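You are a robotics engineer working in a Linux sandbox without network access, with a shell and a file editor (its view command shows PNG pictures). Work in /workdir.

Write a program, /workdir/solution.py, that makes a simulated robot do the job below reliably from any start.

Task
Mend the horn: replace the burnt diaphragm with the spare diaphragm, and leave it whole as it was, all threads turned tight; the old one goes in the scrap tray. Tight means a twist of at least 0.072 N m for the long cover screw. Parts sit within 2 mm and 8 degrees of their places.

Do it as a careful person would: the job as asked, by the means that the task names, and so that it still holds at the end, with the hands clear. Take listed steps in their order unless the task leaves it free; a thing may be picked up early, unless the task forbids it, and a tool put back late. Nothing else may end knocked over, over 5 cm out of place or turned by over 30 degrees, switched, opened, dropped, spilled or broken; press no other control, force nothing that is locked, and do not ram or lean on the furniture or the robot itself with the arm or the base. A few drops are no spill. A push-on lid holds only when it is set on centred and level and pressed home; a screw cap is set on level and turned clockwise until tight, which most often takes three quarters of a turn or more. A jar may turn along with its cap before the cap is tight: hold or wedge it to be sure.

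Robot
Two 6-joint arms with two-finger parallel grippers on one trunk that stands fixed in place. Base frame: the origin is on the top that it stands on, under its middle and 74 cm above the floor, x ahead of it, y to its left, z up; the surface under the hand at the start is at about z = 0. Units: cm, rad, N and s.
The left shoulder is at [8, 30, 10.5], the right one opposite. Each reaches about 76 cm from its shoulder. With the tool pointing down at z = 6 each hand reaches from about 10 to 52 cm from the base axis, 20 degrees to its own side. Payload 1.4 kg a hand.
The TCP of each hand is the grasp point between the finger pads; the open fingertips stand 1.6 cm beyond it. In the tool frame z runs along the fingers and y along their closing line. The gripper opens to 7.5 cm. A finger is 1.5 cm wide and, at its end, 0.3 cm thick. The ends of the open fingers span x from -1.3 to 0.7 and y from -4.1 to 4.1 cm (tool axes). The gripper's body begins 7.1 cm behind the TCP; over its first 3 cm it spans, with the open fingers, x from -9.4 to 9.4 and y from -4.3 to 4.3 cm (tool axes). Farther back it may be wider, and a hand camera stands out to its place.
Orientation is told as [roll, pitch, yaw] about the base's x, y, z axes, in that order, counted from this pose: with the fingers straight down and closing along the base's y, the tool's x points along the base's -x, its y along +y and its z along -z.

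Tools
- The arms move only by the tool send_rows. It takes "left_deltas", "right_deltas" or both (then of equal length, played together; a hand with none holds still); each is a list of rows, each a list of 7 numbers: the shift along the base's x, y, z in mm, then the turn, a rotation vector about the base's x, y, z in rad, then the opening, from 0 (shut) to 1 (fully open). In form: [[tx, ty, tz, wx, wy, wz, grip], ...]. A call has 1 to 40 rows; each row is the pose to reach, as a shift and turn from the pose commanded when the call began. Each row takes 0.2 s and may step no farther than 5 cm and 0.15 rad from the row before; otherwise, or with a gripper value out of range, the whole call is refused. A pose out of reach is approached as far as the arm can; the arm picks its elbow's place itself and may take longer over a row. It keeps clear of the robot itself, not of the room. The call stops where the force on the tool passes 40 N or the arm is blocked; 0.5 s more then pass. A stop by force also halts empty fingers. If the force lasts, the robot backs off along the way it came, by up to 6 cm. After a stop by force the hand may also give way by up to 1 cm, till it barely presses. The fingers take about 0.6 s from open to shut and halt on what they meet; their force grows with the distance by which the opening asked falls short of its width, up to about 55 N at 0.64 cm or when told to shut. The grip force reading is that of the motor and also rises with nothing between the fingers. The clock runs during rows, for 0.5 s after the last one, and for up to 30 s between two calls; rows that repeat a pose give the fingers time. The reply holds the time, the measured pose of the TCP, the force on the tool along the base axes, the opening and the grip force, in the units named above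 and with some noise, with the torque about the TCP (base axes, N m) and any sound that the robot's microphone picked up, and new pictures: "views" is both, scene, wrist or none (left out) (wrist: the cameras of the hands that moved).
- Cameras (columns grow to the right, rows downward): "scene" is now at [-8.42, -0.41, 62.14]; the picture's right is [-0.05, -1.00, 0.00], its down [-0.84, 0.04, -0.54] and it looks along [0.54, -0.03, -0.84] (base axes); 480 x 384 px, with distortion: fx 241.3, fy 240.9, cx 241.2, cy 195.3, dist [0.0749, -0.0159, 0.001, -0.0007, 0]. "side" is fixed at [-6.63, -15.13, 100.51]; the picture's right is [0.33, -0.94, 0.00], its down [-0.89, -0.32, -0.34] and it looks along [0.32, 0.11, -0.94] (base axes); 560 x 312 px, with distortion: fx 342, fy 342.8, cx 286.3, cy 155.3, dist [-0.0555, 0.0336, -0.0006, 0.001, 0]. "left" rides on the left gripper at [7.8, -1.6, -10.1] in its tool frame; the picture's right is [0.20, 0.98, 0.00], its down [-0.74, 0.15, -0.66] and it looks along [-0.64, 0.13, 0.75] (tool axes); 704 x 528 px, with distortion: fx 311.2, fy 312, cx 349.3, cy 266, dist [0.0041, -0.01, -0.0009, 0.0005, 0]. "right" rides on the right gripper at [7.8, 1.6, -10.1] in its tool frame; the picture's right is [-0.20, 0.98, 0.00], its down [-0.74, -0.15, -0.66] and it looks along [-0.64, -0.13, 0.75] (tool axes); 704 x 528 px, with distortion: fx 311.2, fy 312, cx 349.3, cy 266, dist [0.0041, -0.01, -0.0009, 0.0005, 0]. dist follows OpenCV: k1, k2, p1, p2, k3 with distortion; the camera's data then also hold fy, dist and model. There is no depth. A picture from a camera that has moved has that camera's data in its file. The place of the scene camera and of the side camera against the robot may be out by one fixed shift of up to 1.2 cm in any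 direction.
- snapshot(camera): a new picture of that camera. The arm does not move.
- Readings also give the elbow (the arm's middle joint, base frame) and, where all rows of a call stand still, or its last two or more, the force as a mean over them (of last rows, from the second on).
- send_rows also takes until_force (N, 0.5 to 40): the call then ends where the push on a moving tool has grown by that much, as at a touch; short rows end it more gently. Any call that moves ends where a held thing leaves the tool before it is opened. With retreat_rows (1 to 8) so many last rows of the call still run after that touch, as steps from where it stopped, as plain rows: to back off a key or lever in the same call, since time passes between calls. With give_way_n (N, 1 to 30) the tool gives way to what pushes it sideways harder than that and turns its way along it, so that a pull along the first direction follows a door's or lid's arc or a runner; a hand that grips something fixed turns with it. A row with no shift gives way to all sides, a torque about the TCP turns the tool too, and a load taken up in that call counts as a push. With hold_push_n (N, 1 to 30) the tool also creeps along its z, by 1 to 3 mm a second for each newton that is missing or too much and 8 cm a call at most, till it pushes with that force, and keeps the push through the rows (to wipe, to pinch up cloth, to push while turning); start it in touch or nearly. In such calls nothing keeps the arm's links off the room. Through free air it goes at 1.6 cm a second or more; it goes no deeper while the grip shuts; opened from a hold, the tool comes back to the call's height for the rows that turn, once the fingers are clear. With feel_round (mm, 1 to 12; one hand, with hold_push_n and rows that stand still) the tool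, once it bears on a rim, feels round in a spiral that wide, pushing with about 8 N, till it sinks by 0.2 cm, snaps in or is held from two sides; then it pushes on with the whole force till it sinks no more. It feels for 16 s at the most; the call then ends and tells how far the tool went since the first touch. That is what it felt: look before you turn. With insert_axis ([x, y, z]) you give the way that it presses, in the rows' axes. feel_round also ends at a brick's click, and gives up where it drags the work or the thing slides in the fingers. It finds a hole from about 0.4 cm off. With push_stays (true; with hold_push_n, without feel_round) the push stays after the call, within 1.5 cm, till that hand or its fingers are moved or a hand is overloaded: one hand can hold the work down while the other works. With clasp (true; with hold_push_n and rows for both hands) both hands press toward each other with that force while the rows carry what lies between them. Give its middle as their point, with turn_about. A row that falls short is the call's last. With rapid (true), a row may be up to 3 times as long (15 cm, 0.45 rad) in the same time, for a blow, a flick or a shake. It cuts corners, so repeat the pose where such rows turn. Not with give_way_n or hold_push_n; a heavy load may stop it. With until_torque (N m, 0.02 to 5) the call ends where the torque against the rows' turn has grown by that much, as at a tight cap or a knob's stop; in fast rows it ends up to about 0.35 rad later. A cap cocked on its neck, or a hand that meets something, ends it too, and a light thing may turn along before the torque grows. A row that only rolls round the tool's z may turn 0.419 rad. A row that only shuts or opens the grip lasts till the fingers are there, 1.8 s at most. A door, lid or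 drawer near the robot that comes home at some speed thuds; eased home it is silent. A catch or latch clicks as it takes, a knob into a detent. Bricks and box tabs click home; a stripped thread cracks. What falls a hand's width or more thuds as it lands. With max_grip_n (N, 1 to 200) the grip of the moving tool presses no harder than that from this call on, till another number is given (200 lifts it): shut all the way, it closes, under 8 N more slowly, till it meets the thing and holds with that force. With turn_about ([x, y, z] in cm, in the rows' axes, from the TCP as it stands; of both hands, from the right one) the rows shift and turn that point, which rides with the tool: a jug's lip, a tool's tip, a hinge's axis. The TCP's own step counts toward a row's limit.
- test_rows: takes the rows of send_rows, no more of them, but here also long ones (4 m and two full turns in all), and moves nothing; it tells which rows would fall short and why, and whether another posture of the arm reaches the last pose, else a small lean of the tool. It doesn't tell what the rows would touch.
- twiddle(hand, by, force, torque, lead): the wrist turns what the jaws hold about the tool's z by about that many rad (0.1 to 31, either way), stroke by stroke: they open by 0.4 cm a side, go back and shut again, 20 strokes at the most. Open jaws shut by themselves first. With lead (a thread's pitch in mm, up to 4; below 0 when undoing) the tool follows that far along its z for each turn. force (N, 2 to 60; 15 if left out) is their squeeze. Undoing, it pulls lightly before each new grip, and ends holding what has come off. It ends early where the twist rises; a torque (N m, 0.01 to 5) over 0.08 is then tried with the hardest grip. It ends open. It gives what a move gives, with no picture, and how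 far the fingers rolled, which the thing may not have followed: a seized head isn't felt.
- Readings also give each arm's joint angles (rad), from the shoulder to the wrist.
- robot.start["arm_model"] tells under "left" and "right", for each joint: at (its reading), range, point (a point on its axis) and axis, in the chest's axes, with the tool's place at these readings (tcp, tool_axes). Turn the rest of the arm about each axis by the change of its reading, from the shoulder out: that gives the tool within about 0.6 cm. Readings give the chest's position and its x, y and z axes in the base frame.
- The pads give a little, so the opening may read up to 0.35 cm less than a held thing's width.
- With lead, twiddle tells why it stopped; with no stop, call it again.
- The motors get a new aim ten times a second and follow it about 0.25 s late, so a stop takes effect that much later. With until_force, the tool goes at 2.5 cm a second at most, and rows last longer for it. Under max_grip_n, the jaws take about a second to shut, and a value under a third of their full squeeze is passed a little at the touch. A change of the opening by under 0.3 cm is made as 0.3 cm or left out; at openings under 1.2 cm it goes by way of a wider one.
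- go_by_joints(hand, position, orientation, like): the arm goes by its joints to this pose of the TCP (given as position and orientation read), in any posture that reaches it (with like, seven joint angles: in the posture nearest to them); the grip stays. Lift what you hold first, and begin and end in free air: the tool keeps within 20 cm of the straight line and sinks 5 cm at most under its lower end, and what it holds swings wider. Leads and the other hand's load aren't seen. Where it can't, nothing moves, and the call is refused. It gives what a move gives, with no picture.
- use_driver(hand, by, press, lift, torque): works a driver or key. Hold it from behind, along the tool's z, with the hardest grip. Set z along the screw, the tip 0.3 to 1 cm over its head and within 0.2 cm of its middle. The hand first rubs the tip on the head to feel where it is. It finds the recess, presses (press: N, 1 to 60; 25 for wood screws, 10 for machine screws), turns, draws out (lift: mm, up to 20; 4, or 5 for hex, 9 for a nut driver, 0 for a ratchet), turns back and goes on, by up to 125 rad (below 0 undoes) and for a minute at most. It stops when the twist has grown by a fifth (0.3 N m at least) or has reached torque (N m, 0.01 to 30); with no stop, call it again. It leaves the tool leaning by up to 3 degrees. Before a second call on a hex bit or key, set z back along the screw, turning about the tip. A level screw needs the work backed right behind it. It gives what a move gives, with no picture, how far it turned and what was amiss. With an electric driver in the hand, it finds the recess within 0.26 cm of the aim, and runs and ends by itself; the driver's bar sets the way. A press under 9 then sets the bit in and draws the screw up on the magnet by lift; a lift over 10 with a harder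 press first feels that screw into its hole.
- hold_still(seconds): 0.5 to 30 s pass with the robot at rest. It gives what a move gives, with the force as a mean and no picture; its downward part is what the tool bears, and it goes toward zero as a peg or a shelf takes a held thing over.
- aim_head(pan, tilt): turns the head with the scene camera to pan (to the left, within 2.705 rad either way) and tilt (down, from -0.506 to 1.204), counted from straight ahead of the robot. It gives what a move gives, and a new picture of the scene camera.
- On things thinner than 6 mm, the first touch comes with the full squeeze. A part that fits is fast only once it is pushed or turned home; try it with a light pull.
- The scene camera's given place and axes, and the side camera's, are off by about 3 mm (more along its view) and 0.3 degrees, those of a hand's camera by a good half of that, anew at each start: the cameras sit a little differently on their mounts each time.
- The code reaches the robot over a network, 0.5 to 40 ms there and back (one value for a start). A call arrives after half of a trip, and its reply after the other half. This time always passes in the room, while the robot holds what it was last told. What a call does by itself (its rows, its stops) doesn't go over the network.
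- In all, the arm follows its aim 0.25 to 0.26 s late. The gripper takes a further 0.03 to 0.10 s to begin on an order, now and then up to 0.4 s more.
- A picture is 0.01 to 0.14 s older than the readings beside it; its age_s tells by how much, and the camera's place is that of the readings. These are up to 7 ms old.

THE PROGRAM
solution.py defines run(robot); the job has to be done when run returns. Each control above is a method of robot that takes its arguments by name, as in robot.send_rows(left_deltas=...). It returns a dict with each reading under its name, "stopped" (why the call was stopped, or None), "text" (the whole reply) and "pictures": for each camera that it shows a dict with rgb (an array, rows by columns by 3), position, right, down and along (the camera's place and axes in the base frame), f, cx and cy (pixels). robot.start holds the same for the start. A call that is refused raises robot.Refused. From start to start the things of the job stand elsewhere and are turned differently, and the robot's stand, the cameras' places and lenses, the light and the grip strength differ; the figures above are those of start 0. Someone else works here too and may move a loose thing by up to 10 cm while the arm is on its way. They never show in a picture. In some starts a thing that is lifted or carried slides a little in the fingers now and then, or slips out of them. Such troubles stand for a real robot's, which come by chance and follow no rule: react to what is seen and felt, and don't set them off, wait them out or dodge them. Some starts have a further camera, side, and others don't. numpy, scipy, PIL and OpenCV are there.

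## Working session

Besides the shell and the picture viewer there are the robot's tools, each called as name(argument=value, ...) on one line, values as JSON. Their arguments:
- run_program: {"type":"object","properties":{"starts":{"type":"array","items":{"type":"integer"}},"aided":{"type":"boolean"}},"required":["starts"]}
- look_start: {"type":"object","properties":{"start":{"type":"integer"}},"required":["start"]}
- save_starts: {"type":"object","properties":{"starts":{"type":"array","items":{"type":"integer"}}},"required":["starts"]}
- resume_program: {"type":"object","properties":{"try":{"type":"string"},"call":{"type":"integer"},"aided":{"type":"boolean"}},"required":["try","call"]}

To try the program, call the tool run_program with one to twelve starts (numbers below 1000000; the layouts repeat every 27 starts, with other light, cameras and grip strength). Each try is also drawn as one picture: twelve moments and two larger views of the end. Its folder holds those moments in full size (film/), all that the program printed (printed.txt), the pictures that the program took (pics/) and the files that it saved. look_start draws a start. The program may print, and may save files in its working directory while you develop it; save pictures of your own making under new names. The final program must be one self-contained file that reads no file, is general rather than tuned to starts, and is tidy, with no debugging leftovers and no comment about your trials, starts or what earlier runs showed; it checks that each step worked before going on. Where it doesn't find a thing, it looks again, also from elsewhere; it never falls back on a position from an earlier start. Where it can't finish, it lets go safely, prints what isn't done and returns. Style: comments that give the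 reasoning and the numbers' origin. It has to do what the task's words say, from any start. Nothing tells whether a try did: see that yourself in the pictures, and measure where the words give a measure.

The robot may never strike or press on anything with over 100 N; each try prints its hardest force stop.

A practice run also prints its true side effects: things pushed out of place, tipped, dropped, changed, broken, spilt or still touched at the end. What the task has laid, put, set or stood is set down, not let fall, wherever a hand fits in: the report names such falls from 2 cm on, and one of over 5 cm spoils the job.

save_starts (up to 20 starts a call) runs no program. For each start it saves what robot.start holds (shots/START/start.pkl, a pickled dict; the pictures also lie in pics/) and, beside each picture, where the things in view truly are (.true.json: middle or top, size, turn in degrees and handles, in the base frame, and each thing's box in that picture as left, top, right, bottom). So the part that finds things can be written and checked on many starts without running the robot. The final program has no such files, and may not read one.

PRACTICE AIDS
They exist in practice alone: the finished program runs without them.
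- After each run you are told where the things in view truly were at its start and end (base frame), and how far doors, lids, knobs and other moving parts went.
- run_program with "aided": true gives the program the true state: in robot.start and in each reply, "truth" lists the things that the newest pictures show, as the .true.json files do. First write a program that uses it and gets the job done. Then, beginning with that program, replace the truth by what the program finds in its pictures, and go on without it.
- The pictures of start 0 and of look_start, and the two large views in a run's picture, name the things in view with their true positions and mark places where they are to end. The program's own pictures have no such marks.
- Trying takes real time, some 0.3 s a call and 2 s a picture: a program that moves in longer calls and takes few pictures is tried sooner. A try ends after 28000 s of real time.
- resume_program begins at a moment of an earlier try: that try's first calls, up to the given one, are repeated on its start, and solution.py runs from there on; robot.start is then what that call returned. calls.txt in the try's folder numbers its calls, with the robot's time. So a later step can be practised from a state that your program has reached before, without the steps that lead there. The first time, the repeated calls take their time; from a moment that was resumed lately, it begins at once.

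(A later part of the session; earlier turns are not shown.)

```bash
cd /workdir && cat src/c_arm.py src/d_models.py
```

```text
# ---------------------------------------------------------------- what is known of the arms and things

class GiveUp(Exception):
    """A step that can't be finished."""


class Belief:
    """One Kalman filter over the errors of both arms' readings and the poses of the things."""

    def __init__(self):
        self.members, self.cov = [], np.zeros((0, 0))

    def join(self, member, spread):
        """Take in a member with independent errors of that spread; gives its place in the filter."""
        place = slice(len(self.cov), len(self.cov) + len(spread))
        self.cov = np.pad(self.cov, (0, len(spread)))
        self.members.append(member)
        self.loosen(place, spread)
        return place

    def loosen(self, place, spread):
        self.cov[place, place] += np.diag(np.square(spread))

    def update(self, G, doubt, step, doubt_after):
        """Take in a fit that moved the six numbers G @ errors by step and narrowed their doubt."""
        gain = self.cov @ G.T @ np.linalg.inv(doubt)
        self.cov -= gain @ (doubt - doubt_after) @ gain.T
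        self.cov = (self.cov + self.cov.T) / 2
        change = gain @ step
        for member in self.members:
            member.correct(change[member.place])


def carried(A, B):
    """The matrix that turns a nudge of pose A into that of a pose B which rides on it."""
    D = inv(B) @ A
    R = D[:3, :3]
    return np.block([[R, np.cross(D[:3, 3], R.T).T], [np.zeros((3, 3)), R]])


class Thing:
    """A thing with its model. It stands in the room, or rides on a holder: a hand or another thing."""

    def __init__(self, belief, name, solids):
        self.belief, self.name, self.solids = belief, name, solids
        self.holder, self.local = None, None
        self.place = belief.join(self, np.zeros(6))

    @property
    def pose(self):
        return self.local if self.holder is None else self.holder.pose @ self.local

    def correct(self, change):
        if self.local is not None:
            self.local = nudge(self.local, change)

    def slopes(self):
        """The nudge of its pose for each error in the filter."""
        G = np.zeros((6, len(self.belief.cov)))
        G[:, self.place] = np.eye(6)
        return G if self.holder is None else G + carried(self.holder.pose, self.pose) @ self.holder.slopes()

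    def put(self, pose, spread, holder=None):
        """Forget what was known: it is at pose, within spread of where its holder has it."""
        self.holder, self.local = holder, pose if holder is None else inv(holder.pose) @ pose
        self.belief.cov[self.place], self.belief.cov[:, self.place] = 0, 0
        self.loosen(spread)

    def hand_to(self, holder):
        """From now on it rides on holder (None: it stands), from where it is believed to be."""
        pose, G = self.pose, self.slopes()
        if holder is not None:
            G = G - carried(holder.pose, pose) @ holder.slopes()
        F = np.eye(len(self.belief.cov))
        F[self.place] = G
        self.belief.cov = F @ self.belief.cov @ F.T
        self.holder, self.local = holder, pose if holder is None else inv(holder.pose) @ pose

    def loosen(self, spread):
        self.belief.loosen(self.place, spread)


# ---------------------------------------------------------------- the arms

SHOULDER = np.eye(6)[1]


class Arm:
    """One arm: where its hand truly is, and how to get it to a pose in spite of its soft joints."""

    # A joint moves only once its aim leads it by about this much (measured in small steps).
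    PLAY = np.array([4, 13, 12, 7, 5, 5]) * 1e-3
    # Stiffness in N cm / rad, from how far each joint gives under the driver's weight.
    STIFFNESS = np.array([80, 80, 80, 10, 10, 10]) * 100.
    COUNT = .0015       # a turn below this can't be told from none

    def __init__(self, robot, belief, side):
        self.robot, self.belief, self.side = robot, belief, side
        self.mirror = 1 if side == 'right' else -1
        model = robot.start['arm_model'][side]
        chest = frame(np.array(robot.start['chest axes']).T, robot.start['chest position'])
        self.joints = [k for k, axis in enumerate(model['axis']) if any(axis)]
        self.zero, self.limits, points, axes = (np.array(model[k], float)[self.joints]
                                                for k in ('at', 'range', 'point', 'axis'))
        self.points = apply(chest, points)
        self.axes = axes @ chest[:3, :3].T / np.linalg.norm(axes, axis=1, keepdims=True)
        u, _, vt = np.linalg.svd(np.array(model['tool_axes'], float).T)
        self.home = chest @ frame(u @ vt, model['tcp'])
        # Each joint truly stands at its reading + an offset + a share of its travel + a give under load.
        self.errors = np.zeros(18)
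        self.place = belief.join(self, np.r_[[.015, .025, .025, .045, .045, .045], [.02] * 6, [5e-5] * 6])
        self.forces = {}        # name: (point in the tool's axes, force of the hand on it in the base's axes)
        self.q = self.zero
        self.read(robot.start)
        self.opening, self.trim = min(1., self.width / 7.5), np.zeros(6)
        self.aim = self.q.copy()
        view = View(robot.start['pictures'][side])
        self.mount = fit_mount(view, inv(self.chain(self.q)[0]) @ view.pose, self.mirror, self.width)

    def read(self, reply):
        # The joints read in steps of 0.1 degree; the pose, read to 0.1 mm and 1 mrad, refines them.
        q = np.array(reply[self.side + '_joint angles'])[self.joints]
        roll, pitch, yaw = reply[self.side + '_orientation']
        turn = rot(yaw * UP) @ rot([0, pitch, 0]) @ rot([roll, 0, 0]) @ np.diag([-1., 1., -1.])
        T, J = self.chain(q)
        weight = np.r_[[.006] * 3, [.0004] * 3] ** -2
        miss = gap(T, frame(turn, reply[self.side + '_position']))
        q = q + np.linalg.solve(J.T * weight @ J + np.eye(6) / .0006 ** 2, J.T * weight @ miss)
        # What the error model leaves out grows with the way travelled.
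        self.belief.loosen(self.place, np.r_[.004 * np.sqrt(abs(q - self.q)), np.zeros(12)])
        self.q, self.width, self.reply = q, reply[self.side + '_gripper_width'], reply

    def correct(self, change):
        self.errors += change

    def chain(self, q):
        """The tool's pose at joint angles q, and its nudge for each joint's turn."""
        T, points, axes = np.eye(4), [], []
        for point, axis, turn in zip(self.points, self.axes, q - self.zero):
            points.append(apply(T, point))
            axes.append(T[:3, :3] @ axis)
            R = rot(axis * turn)
            T = T @ frame(R, point - R @ point)
        T = T @ self.home
        return T, np.vstack([(np.cross(axes, T[:3, 3] - points) @ T[:3, :3]).T, (axes @ T[:3, :3]).T])

    def torques(self, q):
        if not self.forces:
            return np.zeros(6)
        T, J = self.chain(q)
        local = [(point, T[:3, :3].T @ force) for point, force in self.forces.values()]
        return J.T @ sum(np.r_[force, np.cross(point, force)] for point, force in local)

    def terms(self, q):
        return np.array([np.ones(6), q - self.zero, self.torques(q)])

    def truly(self, q):
        return self.chain(q + (self.errors.reshape(3, 6) * self.terms(q)).sum(0))

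    @property
    def pose(self):
        return self.truly(self.q)[0]

    def slopes(self):
        G = np.zeros((6, len(self.belief.cov)))
        J = self.truly(self.q)[1]
        G[:, self.place] = np.hstack([J * term for term in self.terms(self.q)])
        return G

    def solve(self, goal, q=None):
        """The readings at which the hand truly is at goal, or None if it is out of reach."""
        q = self.q if q is None else q
        weight = np.r_[1, 1, 1, 20, 20, 20]
        for _ in range(30):
            T, J = self.truly(q)
            miss, J = gap(T, goal) * weight, J * weight[:, None]
            if np.linalg.norm(miss) < .003:
                return q
            step = np.linalg.solve(J.T @ J + .05 * np.eye(6), J.T @ miss)
            # 0.05 rad short of the limits leaves room for the aim to lead the joint.
            q = np.clip(q + step / max(1, abs(step).max() / .5), self.limits[:, 0] + .05, self.limits[:, 1] - .05)
        return None

    def strain(self, q):
        return self.torques(q) / self.STIFFNESS

    def send(self, aims, **options):
        """Play rows through these joint aims. False if the robot cut the move short."""
        for first in range(0, len(aims), 40):
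            base, rows = self.chain(self.aim)[0], []
            for aim in aims[first:first + 40]:
                T = self.chain(aim)[0]
                rows.append([*(10 * (T[:3, 3] - base[:3, 3])), *rotvec(T[:3, :3] @ base[:3, :3].T), self.opening])
            self.read(self.robot.send_rows(**{self.side + '_deltas': np.array(rows).tolist()}, **options))
            self.aim = self.q.copy() if self.reply['stopped'] else aim
            if self.reply['stopped']:
                return False
            if 'out of reach' in self.reply['text'] and abs(self.lead()).max() > .03:
                self.aim = self.q + self.trim + self.strain(self.q)
                return False
        return True

    def learn(self, way):
        """After a free move: a joint that moved trails its aim by the play, one that stuck by no more."""
        lead = self.lead()
        excess = np.where(way, .5 * (lead - way * self.PLAY), lead - np.clip(lead, -self.PLAY, self.PLAY))
        self.trim += np.clip(excess, -self.PLAY, self.PLAY)

    def lead(self):
        return self.aim - self.q - self.trim - self.strain(self.q)

    def follow(self, route):
        """Lead the joints through route, each aim ahead by the play in the joint's direction."""
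        aims, lead, last, run = [], np.clip(self.lead(), -self.PLAY, self.PLAY), self.q, np.zeros(6)
        for q in route:
            step = np.where(abs(q - last) > self.COUNT / 2, q - last, 0)
            run = np.where(step * run < 0, 0, run) + step
            lead, last = np.where(step, np.sign(step) * self.PLAY, lead), last + step
            aims.append(last + lead + self.trim + self.strain(q))
        if not self.send(aims):
            return False
        self.learn(np.sign(run) * (abs(run) > 5 * self.COUNT))
        return True

    def route(self, goals, pace=2.5, q=None):
        """Joint angles through the poses goals, the hand pace cm apart; None if one is out of reach."""
        route, q = [], self.q if q is None else q
        for goal in goals:
            stop = self.solve(goal, q)
            if stop is None:
                return None
            speeds = np.array([self.chain(at)[1] @ (stop - q) for at in np.linspace(q, stop, 3)])
            rows = int((np.linalg.norm(speeds.reshape(3, 2, 3), axis=2) / [pace, .04 * pace]).max()) + 1
            # The first row is split as it also takes up the play, the last so that the joints catch up.
            steps = [*[.4] * (not route), *range(1, rows), *(rows - np.array([.4, .15, .04] * (goal is goals[-1]))), rows]
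            route += [q + (stop - q) * step / rows for step in steps]
            q = stop
        return route

    def go(self, *goals, pace=2.5):
        route = self.route(goals, pace)
        if route is None:
            raise GiveUp(f'the {self.side} hand can not reach {goals[-1][:3, 3].round(1)}')
        return self.follow(route)

    def settle(self, goal, point=(0, 0, 0), within=(.07, .07, .12), turn=.012, tries=12):
        """Correct till a point (tool axes) is within those bounds (base axes) of its place at goal.

        Each joint that is moved lands a reading step or two off, and more if it has to turn back,
        so of all sets of joints the one is moved that promises the smallest miss.
        """
        scale = 1 / np.r_[within, [turn] * 3]
        for attempt in range(tries + 1):
            T, J = self.truly(self.q)
            turned = np.kron(np.eye(2), T[:3, :3]) * scale[:, None]
            J = turned @ carried(T, T @ shift(*point)) @ J
            miss = turned @ gap(T @ shift(*point), goal @ shift(*point))
            if abs(miss).max() < 1 or attempt == tries:
                return abs(miss).max() < 1
            lead, options = self.lead(), []
            for chosen in list(itertools.product((0, 1), repeat=6))[1:]:
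                A = J * chosen
                step = np.linalg.solve(A.T @ A + np.eye(6) / .03 ** 2, A.T @ miss)
                slack = abs(np.sign(step) * self.PLAY - lead)
                scatter = (A ** 2).sum(0) @ (.5 * self.COUNT + .06 * slack) ** 2
                options.append((np.sum((miss - A @ step) ** 2) + scatter, chosen, step))
            _, chosen, step = min(options)
            before = self.q
            self.send([self.aim + chosen * (.85 * step + np.sign(step) * self.PLAY - lead)] * 2)
            self.learn(np.sign(self.q - before) * (abs(self.q - before) > 1.5 * self.COUNT) * chosen)

    def lever(self, q, point):
        """How far a point (tool axes) rises for each rad of the shoulder."""
        T, J = self.truly(q)
        return T[2, :3] @ (carried(T, T @ shift(*point)) @ J)[:3, 1]

    def above(self, goal, rise, point):
        """The pose from which a dip of that much ends at goal."""
        q = self.solve(goal)
        return shift(z=rise) @ goal if q is None else self.truly(q + SHOULDER * rise / self.lever(q, point))[0]

    def dip(self, rise, point):
        """Raise or lower a point (tool axes) by the shoulder alone; gives how far it fell short.

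        The shoulder is about level with the work, so this is a nearly plumb move, and as the other
        joints stay stuck it has none of their sideways scatter. The first stage takes up the play.
        """
        lever = self.lever(self.q, point)
        goal, way = self.q[1] + rise / lever, np.sign(rise / lever)
        slack = way * self.PLAY[1] - np.clip(self.lead()[1], -self.PLAY[1], self.PLAY[1])
        for share in (max(.5, 1 - .5 / max(abs(rise), .01)), 1, 1):
            turn = share * (goal - self.q[1])
            if turn * way < self.COUNT / 2:
                break
            rows = np.linspace(0, turn, int(abs(turn * lever) / .4) + 2)[1:] + slack
            if not self.send([self.aim + SHOULDER * row for row in [*rows, rows[-1]]]):
                break
            slack = 0
        return (goal - self.q[1]) * way * abs(lever)

    def grip(self, width, **options):
        self.opening = float(np.clip(width / 7.5, 0, 1))
        self.send([self.aim] * 3, **options)

    def view(self):
        self.send([self.aim], views='wrist')
        view = View(self.reply['pictures'][self.side])
        hide_gripper(view, self.mount, self.mirror, self.width)
        view.pose = self.pose @ self.mount
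        return view


# ---------------------------------------------------------------- models
# Sizes were measured from pictures taken all round each thing.

# The horn: origin on the table under its axis, x toward the far screw, red dot toward -y.
PLATE = 7.8
BOLTS = [4.1 * np.array([np.cos(a), np.sin(a)]) for a in np.radians([0, 120, -120])]
HORN = [Box('black', 6, 8, (0, .4), trim=1, step=.5),
        Drum('black', 4.8, (0, 1.6), edges=''), Drum('black', 3., (0, 4.8), edges=''),
        Drum('steel', 5., (4.8, 5.4)), Drum('black', 5.2, (5.4, 7)), Drum('steel', 5., (7, PLATE)),
        Drum('red', .36, (PLATE, PLATE + .01), (0, -4.46), edges='t', step=.15),
        Drum('black', 1.76, (PLATE, PLATE + .01), edges='t'),
        *[Drum('black', .23, (PLATE, PLATE + .01), at, edges='t') for at in BOLTS]]

# The horn's parts, each with its origin in the middle of its underside.
COVER = [Drum('blue', 3.91, (0, 2.41)), Drum('blue', 1.9, (2.2, 3.95)),
         *[Drum('blue', .7, (0, 2.5), at) for at in BOLTS],
         *[Drum('chrome', .42, (2.5, 2.82), at, edges='') for at in BOLTS]]
RING = [Drum('bright', 2.8, (-.03, .87), bore=2.08, edges='tbsij', step=.2)]
FRAME = [Drum('black', 2.8, (.03, 1.17), bore=1.83, step=.2), Drum('black', 2., (1, 1.33), bore=1.83, edges='i'),
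         Box('red', .43, (-3.5, -2.6), (.03, .84), step=.12), Box('bright', .43, (2.6, 3.5), (.03, .84), step=.12)]
SPARE = [*FRAME, Drum('gold', 1.63, (0, 1.04), edges='')]
BURNT = [*FRAME, Drum('black', 1.83, (0, 1.04), edges='')]

# The driver: origin at its tip, z up the shaft, the way bar's green end toward +y.
BAR = 10.25
DRIVER = [Box('green', 2.09, 2.09, (11.22, 22), fillet=.6), Box('black', 2.11, 1.3, (12.66, 19.09), step=.2),
          Drum('black', 1.43, (9.6, 11.22), edges='s', step=.15), Drum('black', 1., (8.6, 9.6), edges=''),
          Box('green', .4, (0, 3), (BAR - .5, BAR + .5), step=0), Box('red', .4, (-3, 0), (BAR - .5, BAR + .5), step=0),
          Rod(.3, (2.3, 8.6)), Rod(.27, (.5, 2.3))]

# The other things, each with its origin on the table under its middle. The tool block lies along x
# and has the plain screwdriver in its far hole; STAND is the place of the driver's tip in it.
STAND = np.array([-4.15, 0, .6])
BLOCK = [Box('wood', 9.5, 3.5, (0, 7), step=.5), Drum('chrome', .3, (7, 10), (4.15, 0), edges=''),
         Drum('yellow', 1.5, (10, 19.6), (4.15, 0), edges='')]
TRAY = [Box('red', 6.2, 6.2, (0, .4), step=0),
        *[Box('red', x, y, (0, 3), trim=.5, step=.5) for wall in ((-6.5, -6.2), (6.2, 6.5))
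          for x, y in ((wall, 6.5), (6.5, wall))]]
SCREW_BLOCK = [Box('wood', 2, 4.8, (0, 2.6))]
PAD = [Box('pink', 4, 4, (0, .8))]
BOTTLE = [Drum('bright', 1.7, (0, 6), edges='s'), Drum('blue', .95, (6.4, 8.2))]

# How each thing is first picked out: the colour of a patch on it, the patch's middle in the thing's
# axes, its area in cm2, the turns worth trying in degrees, and what is on the thing at the start.
SIGNS = {
    'horn': ('blue', (0, 0, 10), (20, 90), (-30, 0, 30),
             [Drum('blue', 3.91, (PLATE, PLATE + 2.41)), Drum('blue', 1.9, (10, PLATE + 3.95))]),
    'tool block': ('green', STAND + 16.5 * UP, (8, 90), (-60, -40, -20, 0, 20, 40, 60),
                   [Box('green', (-6.24, -2.06), 2.09, (11.8, 22.6), fillet=.6),
                    Box('black', (-6.26, -2.04), 1.3, (13.26, 19.69))]),
    'scrap tray': ('red', (0, 0, 1.5), (50, 260), (-30, 0, 30), []),
    'screw block': ('wood', (0, 0, 1.5), (20, 80), (-60, -30, 0, 30, 60, 90), []),
    'pad': ('pink', (0, 0, .6), (20, 90), (-30, 0, 30), []),
    'bottle': ('blue', (0, 0, 7.5), (1.5, 9), (0,), []),
    'cover': ('blue', (0, 0, 2), (20, 90), (-40, 0, 40), []),
    'spare diaphragm': ('hole', (0, 0, 1.2), (2, 14), range(0, 360, 45), []),
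    'burnt diaphragm': ('black', (0, 0, .8), (12, 40), range(0, 360, 45), [])}
```

```bash
cd /workdir && cat dev/steps.py dev/exj.py dev/lib.py dev/build.py dev/t20.py solution.py
```

```text
from exj import *
t45=np.radians(45)
def sounds(o): return [l for l in o['text'].split('\n') if not l.startswith(('left','right','chest','head','t:'))]
class S(J):
    def setup(j):
        j.R,j.L=j.arms['right'],j.arms['left']
        for k,t in j.things.items(): setattr(j,k,t); t.solids=globals().get(k.upper(),t.solids)
    def tip(j,tag='',k=None,snap=True):
        R,drv=j.R,j.driver; o=R.reply
        if snap: j.robot.snapshot(camera='left')
        S=j.robot.last; t=truth(S,'electric cross screwdriver shaft'); s=truth(S,'long cover')
        if k is not None: s=[x for x in s if np.linalg.norm(x['centre'][:2]-apply(j.horn.pose,[*BOLTS[k],0])[:2])<2]
        print(tag,'t',o['t'],'TIP',drv.pose[:3,3],drv.pose[:2,2]*57,'true',t and (t[0]['pivot'],t[0]['now']),'screw',[(x['centre'],x['yaw']) for x in s],'F',o['right_ft_force'],o['right_ft_torque'],sounds(o))
    def above(j,k,z):
        p=apply(j.horn.pose,[*BOLTS[k],z]); d=p[:2]-j.R.points[0,:2]
        return upright(p,np.arctan2(d[1],d[0]))@inv(j.driver.local)
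    def watch(j,k,az):
        p=apply(j.horn.pose,[*BOLTS[k]/2,0]); j.L.go(hand_pose(p+[-16*np.cos(az),-16*np.sin(az),17],az,t45)); j.see(j.L,'horn','cover','driver')
    def press(j,F,rows=3,q=None):
        R=j.R; R.forces['press']=(j.driver.local[:3,3],-UP*F); q=R.q if q is None else q
        R.send([q+R.trim+R.strain(q)]*rows)
    def off(j,k): return (j.driver.pose[:3,3]-apply(j.horn.pose,[*BOLTS[k],0]))
    def screw(j,k,azs,top=10.7,secs=5,bias=(0,0),F1=14):
        R,drv=j.R,j.driver; tip=drv.local[:3,3]
        R.go(shift(z=13.2-drv.pose[2,3])@R.pose,j.above(k,13.2),j.above(k,top+.7),pace=1)
        for az in azs: j.watch(k,az)
        print(R.settle(shift(*bias)@j.above(k,top+.6),drv.local[:3,3],within=(.05,.05,.3),turn=.025)); j.tip('over',k)
        R.dip(top-.35-drv.pose[2,3],tip); j.tip('dip',k); print('off',j.off(k))
        q=R.q.copy(); p0=drv.pose[:3,3]
        for F in (3,6,8,10,12)+(F1,)*secs:
            j.press(F,2,q); j.tip(F,k); d=drv.pose[:3,3]-p0
            if np.linalg.norm(d[:2])>.55 or d[2]<-.8: print('SLIP'); break
        aims=[]
        for F in (8,4,0): R.forces['press']=(tip,-UP*F); aims.append(q+R.trim+R.strain(q))
        R.send(aims); j.tip('eased',k)
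        R.dip(11.8-drv.pose[2,3],tip); j.tip('up',k)
        out=np.r_[BOLTS[k]/4.1,0]; R.go(shift(*out)@R.pose,pace=.4); j.tip('aside',k)
    def pinch(j,p,heading,tilt): return hand_pose(p,heading,tilt)@shift(z=-1.2)
    def tr(j,*names):
        for t in j.robot.last.get('truth',[]):
            if any(n in t['name'] for n in names): print('   T',t['name'],t.get('centre'),t.get('yaw'),t.get('tilt'),t.get('foot_top_z'),t.get('size'))
from lib import *
class Rec:
    """robot proxy that logs replies with pictures"""
    def __init__(s,r): s.r=r; s.start=r.start; s.Refused=r.Refused; s.log=[]; s.last=r.start; s.n=0
    def __getattr__(s,k):
        if k.startswith('__') or k=='r': raise AttributeError(k)
        f=getattr(s.r,k)
        def g(**kw):
            o=f(**kw); s.last={**s.last,**o}; s.n+=1
            if o.get('stopped'): print('STOPPED',k,o['stopped'])
            for l in o['text'].split('\n'):
                if 'out of reach' in l: print('SHORT',l)
            return o
        return g
def finger_hulls(w):
    out=[]
    for s in (1,-1):
        out.append(np.array([[.7,s*w/2,2],[.7,s*(w/2+.3),2],[-.8,s*w/2,1.8],[-.8,s*(w/2+.3),1.8],[.7,s*w/2,-7],[.7,s*(w/2+2.5),-7],[.7,s*(w/2+2.5),-5],[-8.5,s*w/2,-6],[-8.5,s*(w/2+2.5),-7]]))
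    out.append(np.array(list(itertools.product((-9.4,1),(-4.4,4.4),(-7,-12)))))
    return out
_send=Arm.send
def _logged(self,aims,**o):
    q0,a0=self.q.copy(),self.aim.copy(); r=_send(self,aims,**o); free=0
    with open('sends.jsonl','a') as f: f.write(json.dumps(dict(side=self.side,free=free,q0=q0.tolist(),a0=a0.tolist(),aims=np.array(aims).tolist(),q=self.q.tolist(),strain=self.strain(self.q).tolist(),trim=self.trim.tolist(),t=self.reply['t'],F=self.reply[self.side+'_ft_force'],w=self.width))+'\n')
    return r
Arm.send=_logged
class J:
    def __init__(s,robot,state=None):
        s.robot=Rec(robot); s.pics=[]; s.k=0
        if state:
            s.__dict__.update(pickle.load(open(state,'rb')))
            for a in s.arms.values(): a.robot=s.robot
            return
        s.B=Belief(); s.arms={h:Arm(s.robot,s.B,h) for h in ('left','right')}; s.things={}
    def thing(s,name,solids,pose,spread,holder=None):
        t=s.things[name]=Thing(s.B,name,solids); t.put(pose,spread,holder); return t
    def save(s,name):
        for a in s.arms.values(): a.robot=None
        pickle.dump(dict(B=s.B,arms=s.arms,things=s.things),open(name,'wb')); print('saved',name,'t',s.robot.last['t'],'calls',s.robot.n)
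        for a in s.arms.values(): a.robot=s.robot
    def see(s,a,*names,need=.5):
        v=a.view(); Fs=[]; o=[b for b in s.arms.values() if b is not a][0]
        m=np.zeros(v.hidden.shape,np.uint8)
        for P in finger_hulls(o.width):
            C=apply(inv(v.pose)@o.pose,P)
            if C[:,2].min()>3: cv2.fillConvexPoly(m,cv2.convexHull(v.pixel(C).round().astype(np.int32)),1)
        v.hidden|=cv2.dilate(m,np.ones((9,9)))>0
        for n in names:
            t=s.things[n]; cam=inv(a.pose@a.mount); G=t.slopes()-carried(a.pose,t.pose)@a.slopes(); D=G@s.B.cov@G.T+cov(.02,.002)
            guess=cam@t.pose; F=Fit(v,t.solids,guess,D,[(x.solids,cam@x.pose) for x in s.things.values() if x is not t and x.local is not None])
            print(' see',s.k,a.side,n,'share %.2f n %d'%(F.share,F.count),'step',gap(guess,F.pose)*[10,10,10,57,57,57],'sd',np.sqrt(np.diag(D))*[10,10,10,57,57,57])
            if F.share>need: s.B.update(G,D,gap(guess,F.pose),F.doubt)
            Fs.append(F)
        cv2.imwrite('fit%02d.png'%s.k,draw(v,Fs,sc=1.5,pad=60))
        cam=inv(a.pose@a.mount)
        pickle.dump(dict(rgb=s.robot.last['pictures'][a.side]['rgb'],pic={k:x for k,x in s.robot.last['pictures'][a.side].items() if k!='rgb'},hidden=v.hidden,cam=inv(cam),poses={n:cam@t.pose for n,t in s.things.items() if t.local is not None},truth=s.robot.last.get('truth'),side=a.side,width=a.width,mount=a.mount),open('view%02d.pkl'%s.k,'wb'))
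        s.k+=1; return Fs
    def where(s,a,tag='',goal=None):
        L=s.robot.last; e='' if goal is None else 'miss %s'%(np.r_[10*(a.pose[:3,3]-goal[:3,3]),57*rotvec(a.pose[:3,:3]@goal[:3,:3].T)])
        print(tag,a.side,'t',L['t'],'n',s.robot.n,a.pose[:3,3],e,'lead',(a.lead()*1e3).round(),'trim',(a.trim*1e3).round(),'F',L[a.side+'_ft_force'],'w',a.width)
def load_view(f):
    d=pickle.load(open(f,'rb')); v=View({**d['pic'],'rgb':d['rgb']}); v.hidden=d['hidden']; v.d=d; return v
import sys,glob,pickle,time,os,json
sys.path.insert(0,'/workdir/dev')
for _f in sorted(glob.glob('/workdir/src/[a-h]_*.py')): exec(compile(open(_f).read(),_f,'exec'))
np.set_printoptions(suppress=True,precision=2,linewidth=190)
def draw(v,Fs,sc=2,pad=25,flip=True):
    im=cv2.resize(np.clip(v.rgb[:,:,::-1]*np.where(v.hidden,.7,1.25)[...,None],0,255).astype(np.uint8),None,fx=sc,fy=sc,interpolation=cv2.INTER_CUBIC)
    al=[]
    for F in (Fs if isinstance(Fs,list) else [Fs]):
        if not hasattr(F,'points'): continue
        uv=v.pixel(apply(F.pose,F.points)); al.append(uv)
        for p,g in zip(uv,F.good): cv2.circle(im,tuple(np.round(((p+.5)*sc-.5)*16).astype(int)),14,(0,255,0) if g else (0,0,255),-1,cv2.LINE_AA,4)
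    if al:
        uv=np.vstack(al); lo=np.maximum((uv.min(0)-pad)*sc,0).astype(int); hi=((uv.max(0)+pad)*sc).astype(int)
        if (hi>lo+4).all() and lo[0]<im.shape[1] and lo[1]<im.shape[0]: im=im[lo[1]:hi[1],lo[0]:hi[0]]
    return np.ascontiguousarray(im[::-1,::-1] if flip else im)
def sheet(ims,path,cols=4,size=480,labels=None):
    rows=(len(ims)+cols-1)//cols; M=np.zeros((rows*size,cols*size,3),np.uint8)
    for k,i in enumerate(ims):
        s=size/max(i.shape[:2]); i=cv2.resize(i,None,fx=s,fy=s,interpolation=cv2.INTER_AREA if s<1 else cv2.INTER_CUBIC)[:size,:size].copy()
        if labels: cv2.putText(i,str(labels[k]),(3,14),0,.5,(0,255,255),1)
        M[k//cols*size:k//cols*size+i.shape[0],k%cols*size:k%cols*size+i.shape[1]]=i
    cv2.imwrite(path,M)
def cov(t,r): return np.diag(np.r_[[t]*3,[r]*3]**2)
def calib(V,Ts,fn,p0,sig,rounds=5,others=None,doubts=None):
    """bundle adjust model parameters; Ts = first guesses of the model in each camera"""
    from scipy.spatial import cKDTree
    names=list(p0); p=dict(p0); G=list(Ts); others=others or [()]*len(V); doubts=doubts or [cov(.5,.05)]*len(V)
    for it in range(rounds):
        F=[Fit(v,fn(p),g,d,o,start=None if it==0 else T) for v,T,g,o,d in zip(V,Ts,G,others,doubts)]; Ts=[f.pose for f in F]
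        s=np.array([sig.get(n,sig['*']) for n in names]); H=np.diag(1/s**2); b=np.array([p0[n]-p[n] for n in names])/s**2
        for v,T,g,o,d in zip(V,Ts,G,others,doubts):
            E=Edges(v,fn(p),T,o)
            if len(E.points)<12: continue
            reach=[7,5,4,3,2.5,2.5,2.5,2.5][min(it,7)]
            aims,tr=match(v,E.pixels,E.normals,E.weights,reach,E.shiny); px,J=pixel_slopes(v,T,E.points,E.normals); r=((aims-px)*E.normals).sum(1)
            w=tr/(1+(3*r/reach)**2)**2/.5**2; A=[]
            base=np.vstack([x.outline(inv(T)[:3,3]) for x in fn(p)])
            for n in names:
                q=dict(p); q[n]+=.01; rows=np.vstack([x.outline(inv(T)[:3,3]) for x in fn(q)])
                if len(rows)!=len(base): q[n]-=.02; rows=np.vstack([x.outline(inv(T)[:3,3]) for x in fn(q)])
                i=cKDTree(base[:,:3]).query(E.points)[1] if len(rows)==len(base) else cKDTree(rows[:,:3]).query(E.points)[1]
                dd=rows[i,:3]-E.points; dd-=rows[i,3:]*(dd*rows[i,3:]).sum(1)[:,None]
                A.append((J[:,:3]*dd).sum(1)/(q[n]-p[n]))
            A=np.array(A).T; K=np.linalg.inv(d); Hp=np.linalg.inv(J.T*w@J+K); B=A.T*w@J
            H+=A.T*w@A-B@Hp@B.T; b+=A.T@(w*r)-B@Hp@(J.T@(w*r)+K@gap(T,g))
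        for n,x in zip(names,np.linalg.solve(H,b)): p[n]+=x
        print(it,{n:round(float(p[n]),2) for n in names},[round(float(f.share),2) for f in F])
    print('sd',dict(zip(names,np.sqrt(np.diag(np.linalg.inv(H))).round(3).tolist())))
    return p,[Fit(v,fn(p),g,d,o,start=T) for v,T,g,o,d in zip(V,Ts,G,others,doubts)]
class Fake:
    def __init__(s,start): s.start=start
def truth(L,name): return [t for t in L.get('truth',[]) if t['name'].startswith(name)]
def show_truth(L,*names):
    for t in L.get('truth',[]):
        if any(n in t['name'] for n in names): print('   T',{k:v for k,v in t.items() if k not in('box','moves','shut_open','size')})
def brief(o,side='right'): print('REPLY',' | '.join(l for l in o['text'].split('\n') if not l.startswith(('left_' if side=='right' else 'right_','chest','head',side+'_elbow',side+' joints'))))
import glob,sys
def text(parts='abcdefgh'):
    return ''.join(open(f).read() for f in sorted(glob.glob('/workdir/src/[%s]_*.py'%parts)))
if __name__=='__main__':
    open('/workdir/solution.py','w').write(text())
from exj import *
NM={'speaker horn':HORN+SIGNS['horn'][4],'tool block':BLOCK+SIGNS['tool block'][4],'scrap tray':TRAY,'screw block':SCREW_BLOCK,'pink packing pad':PAD,'spirit bottle':BOTTLE,'spare diaphragm':SPARE}
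def true_poses(s):
    T={}
    for f in glob.glob(f'shots/{s}/pics/*.true.json')+glob.glob(f'shots/{(s+27)%54}/pics/*.true.json'):
        for t in json.load(open(f))['things']:
            if t['name'] in NM and (t['name'] not in T): T[t['name']]=upright([*t['centre'][:2],t['foot_top_z'][0]],np.radians(t['yaw']+(0 if t['name']=='tool block' else 90)))
    return T
if __name__=='__main__':
  acc={}
  for s in range(40):
    st=pickle.load(open(f'shots/{s}/start.pkl','rb')); T=true_poses(s)
    for cam in ('scene','side'):
        v=View(st['pictures'][cam]); h,w=v.hidden.shape; px=np.stack(np.meshgrid(np.arange(w),np.arange(h)),-1).reshape(-1,2); R=v.ray(px)
        seen={t['name'] for t in json.load(open(f'shots/{s}/pics/000_{cam}.true.json'))['things']}
        for n in T:
            if n not in seen: continue
            C=inv(v.pose)@T[n]; c=v.pixel(C[:3,3][None])[0]; sel=np.linalg.norm(px-c,axis=1)<90
            d,m=cast([(NM[n],C)],R[sel]); M=np.zeros(h*w,np.uint8); M[sel]=m; M=M.reshape(h,w)
            for k in set(m)-{0}:
                mk=cv2.erode((M==k).astype(np.uint8),np.ones((3,3)))>0
                if mk.sum()>4: acc.setdefault((list(MATERIALS)[k],n),[]).append(np.median(v.colour[mk],0))
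        P=apply(inv(v.pose),[[20,10,0],[15,-5,0],[25,15,0]]); acc.setdefault(('table',''),[]).append(np.median(v.sample(v.pixel(P)[None])[0],0))
  for k,a in sorted(acc.items()):
    a=np.array(a); print(k,len(a),np.median(a,0).round(),'p15',np.percentile(a,15,0).round(),'p85',np.percentile(a,85,0).round())
import sys; sys.path.insert(0,'/workdir/dev')
from steps import *
def run(robot):
    j=S(robot,'/workdir/runs/017_start0/s7.pkl'); j.setup(); R,L=j.R,j.L; horn,cover,drv=j.horn,j.cover,j.driver
    L.trim*=0; R.trim*=0; P=(0,0,1.2)
    def bar():
        j.robot.snapshot(camera='right'); print('   bar',[(t['now'],t['centre']) for t in truth(j.robot.last,'way bar')],'F',j.robot.last['left_ft_force'],j.robot.last['right_ft_force'],sounds(L.reply))
    L.go(shift(z=5)@L.pose,hand_pose([22,8,24],-1.1,1.2))
    R.go(upright([26,-14,15],.45)@inv(drv.local)); j.where(R,'R'); j.see(R,'driver'); bar()
    def G(y,z=10.15,tilt=1.3): return drv.pose@hand_pose([0,y,z],-np.pi/2,tilt)@shift(z=-1.9)
    L.go(G(12)); j.see(L,'driver'); L.grip(0,max_grip_n=20)
    L.go(G(5)); j.see(L,'driver'); j.where(L,'L',G(5))
    print(L.settle(G(4),(0,0,1.9),within=(.15,.15,.15),turn=.04)); j.see(L,'driver'); j.where(L,'L',G(4)); bar()
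    D=drv.pose.copy(); Gs=[G(y) for y in (3.2,2.6,2,1.4,.8,0.2)]
    for g in Gs:
        L.go(g,pace=.5); R.read(L.reply); print('tip in drv',apply(inv(drv.pose)@L.pose,[0,0,1.9]),'drv moved',gap(D,drv.pose@shift(z=0))*[1,1,1,57,57,57]); bar()
        if truth(j.robot.last,'way bar')[0]['now']>.4: break
    L.go(shift(*(D[:3,1]*8))@L.pose); R.read(L.reply); bar(); j.see(R,'driver'); L.grip(7.5); j.see(L,'driver')
    L.trim*=0
    R.go(upright([25,-33,14],-.15)@inv(drv.local)); j.where(R,'R')
    H=horn.pose[:3,3]
    burnt=j.thing('burnt',DIAPHRAGM,horn.pose@shift(z=7.8),[.1,.1,.01,.002,.002,.03],horn)
    ring=j.thing('ring',RING,horn.pose@shift(z=9.),[.1,.1,.01,.002,.002,.001],horn)
    def pick(t,z,h,tilt,force,names):
        G=lambda:j.pinch(t.pose[:3,3]+[0,0,z],h,tilt)
        L.go(L.above(G(),6,P)); j.see(L,*names); L.go(L.above(G(),2,P)); j.see(L,*names)
        g=G(); print(L.settle(L.above(g,2,P),P,within=(.1,.1,.4),turn=.02)); print('short',L.dip(apply(g,P)[2]-apply(L.pose,P)[2],P)); j.where(L,'at',g); j.see(L,*names)
        L.grip(0,max_grip_n=force); j.where(L,'gripped'); t.hand_to(L); t.loosen([.1,.1,.05,.02,.02,.03]); j.tr(t.name,'horn')
        print('short',L.dip(1.5,P)); j.where(L,'up'); j.see(L,*names); j.tr(t.name,'horn')
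        L.go(shift(z=3)@L.pose); j.see(L,t.name); j.tr(t.name)
    def put(t,D,op):
        g=lambda:D@inv(t.local)
        L.go(shift(z=13)@g(),L.above(g(),1.5,P)); j.see(L,t.name); j.tr(t.name)
        print('short',L.dip(D[2,3]-t.pose[2,3]-.4,P)); j.where(L,'down',g()); j.see(L,t.name); j.tr(t.name)
        L.grip(op); t.hand_to(None); L.dip(2,P); j.see(L,t.name); j.tr(t.name); L.go(shift(z=4)@L.pose); j.see(L,t.name); L.grip(7.5); L.go(shift(z=7)@L.pose); j.see(L,t.name)
    pick(ring,1.15,-1.1,.6,15,['horn','ring'])
    put(ring,upright(H+[-2,14.5,0],.5),7.5)
    pick(burnt,1.45,-1.2,.6,15,['horn','burnt'])
    put(burnt,upright(H+[1,28,.4],.8),7)
    for az,r,z,t in ((-1.5,3,11.5,.6),(-1.,0,12,.45),(-.6,0,10.5,.5),(-.15,2,12,.6)):
        L.go(hand_pose(H+[-r*np.cos(az),-r*np.sin(az),z],az,t)); j.see(L,'horn')
    s=np.array([18.2,-11.6,0]); spare=j.thing('spare',DIAPHRAGM,upright(s,np.radians(173+90)),[.3,.3,.01,.002,.002,.03])
    L.go(shift(z=5)@L.pose,hand_pose(s+[0,0,15],-1.2,.3))
    for az,r,z,t in ((-2.2,1,7,.3),(-1.7,1,4,.6),(-1.2,0,4,.1),(-1.,0,3,.6),(-.5,1,5,.3)):
        L.go(hand_pose(s+[-r*np.cos(az),-r*np.sin(az),z],az,t)); j.see(L,'spare')
    j.save('s9.pkl')
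```

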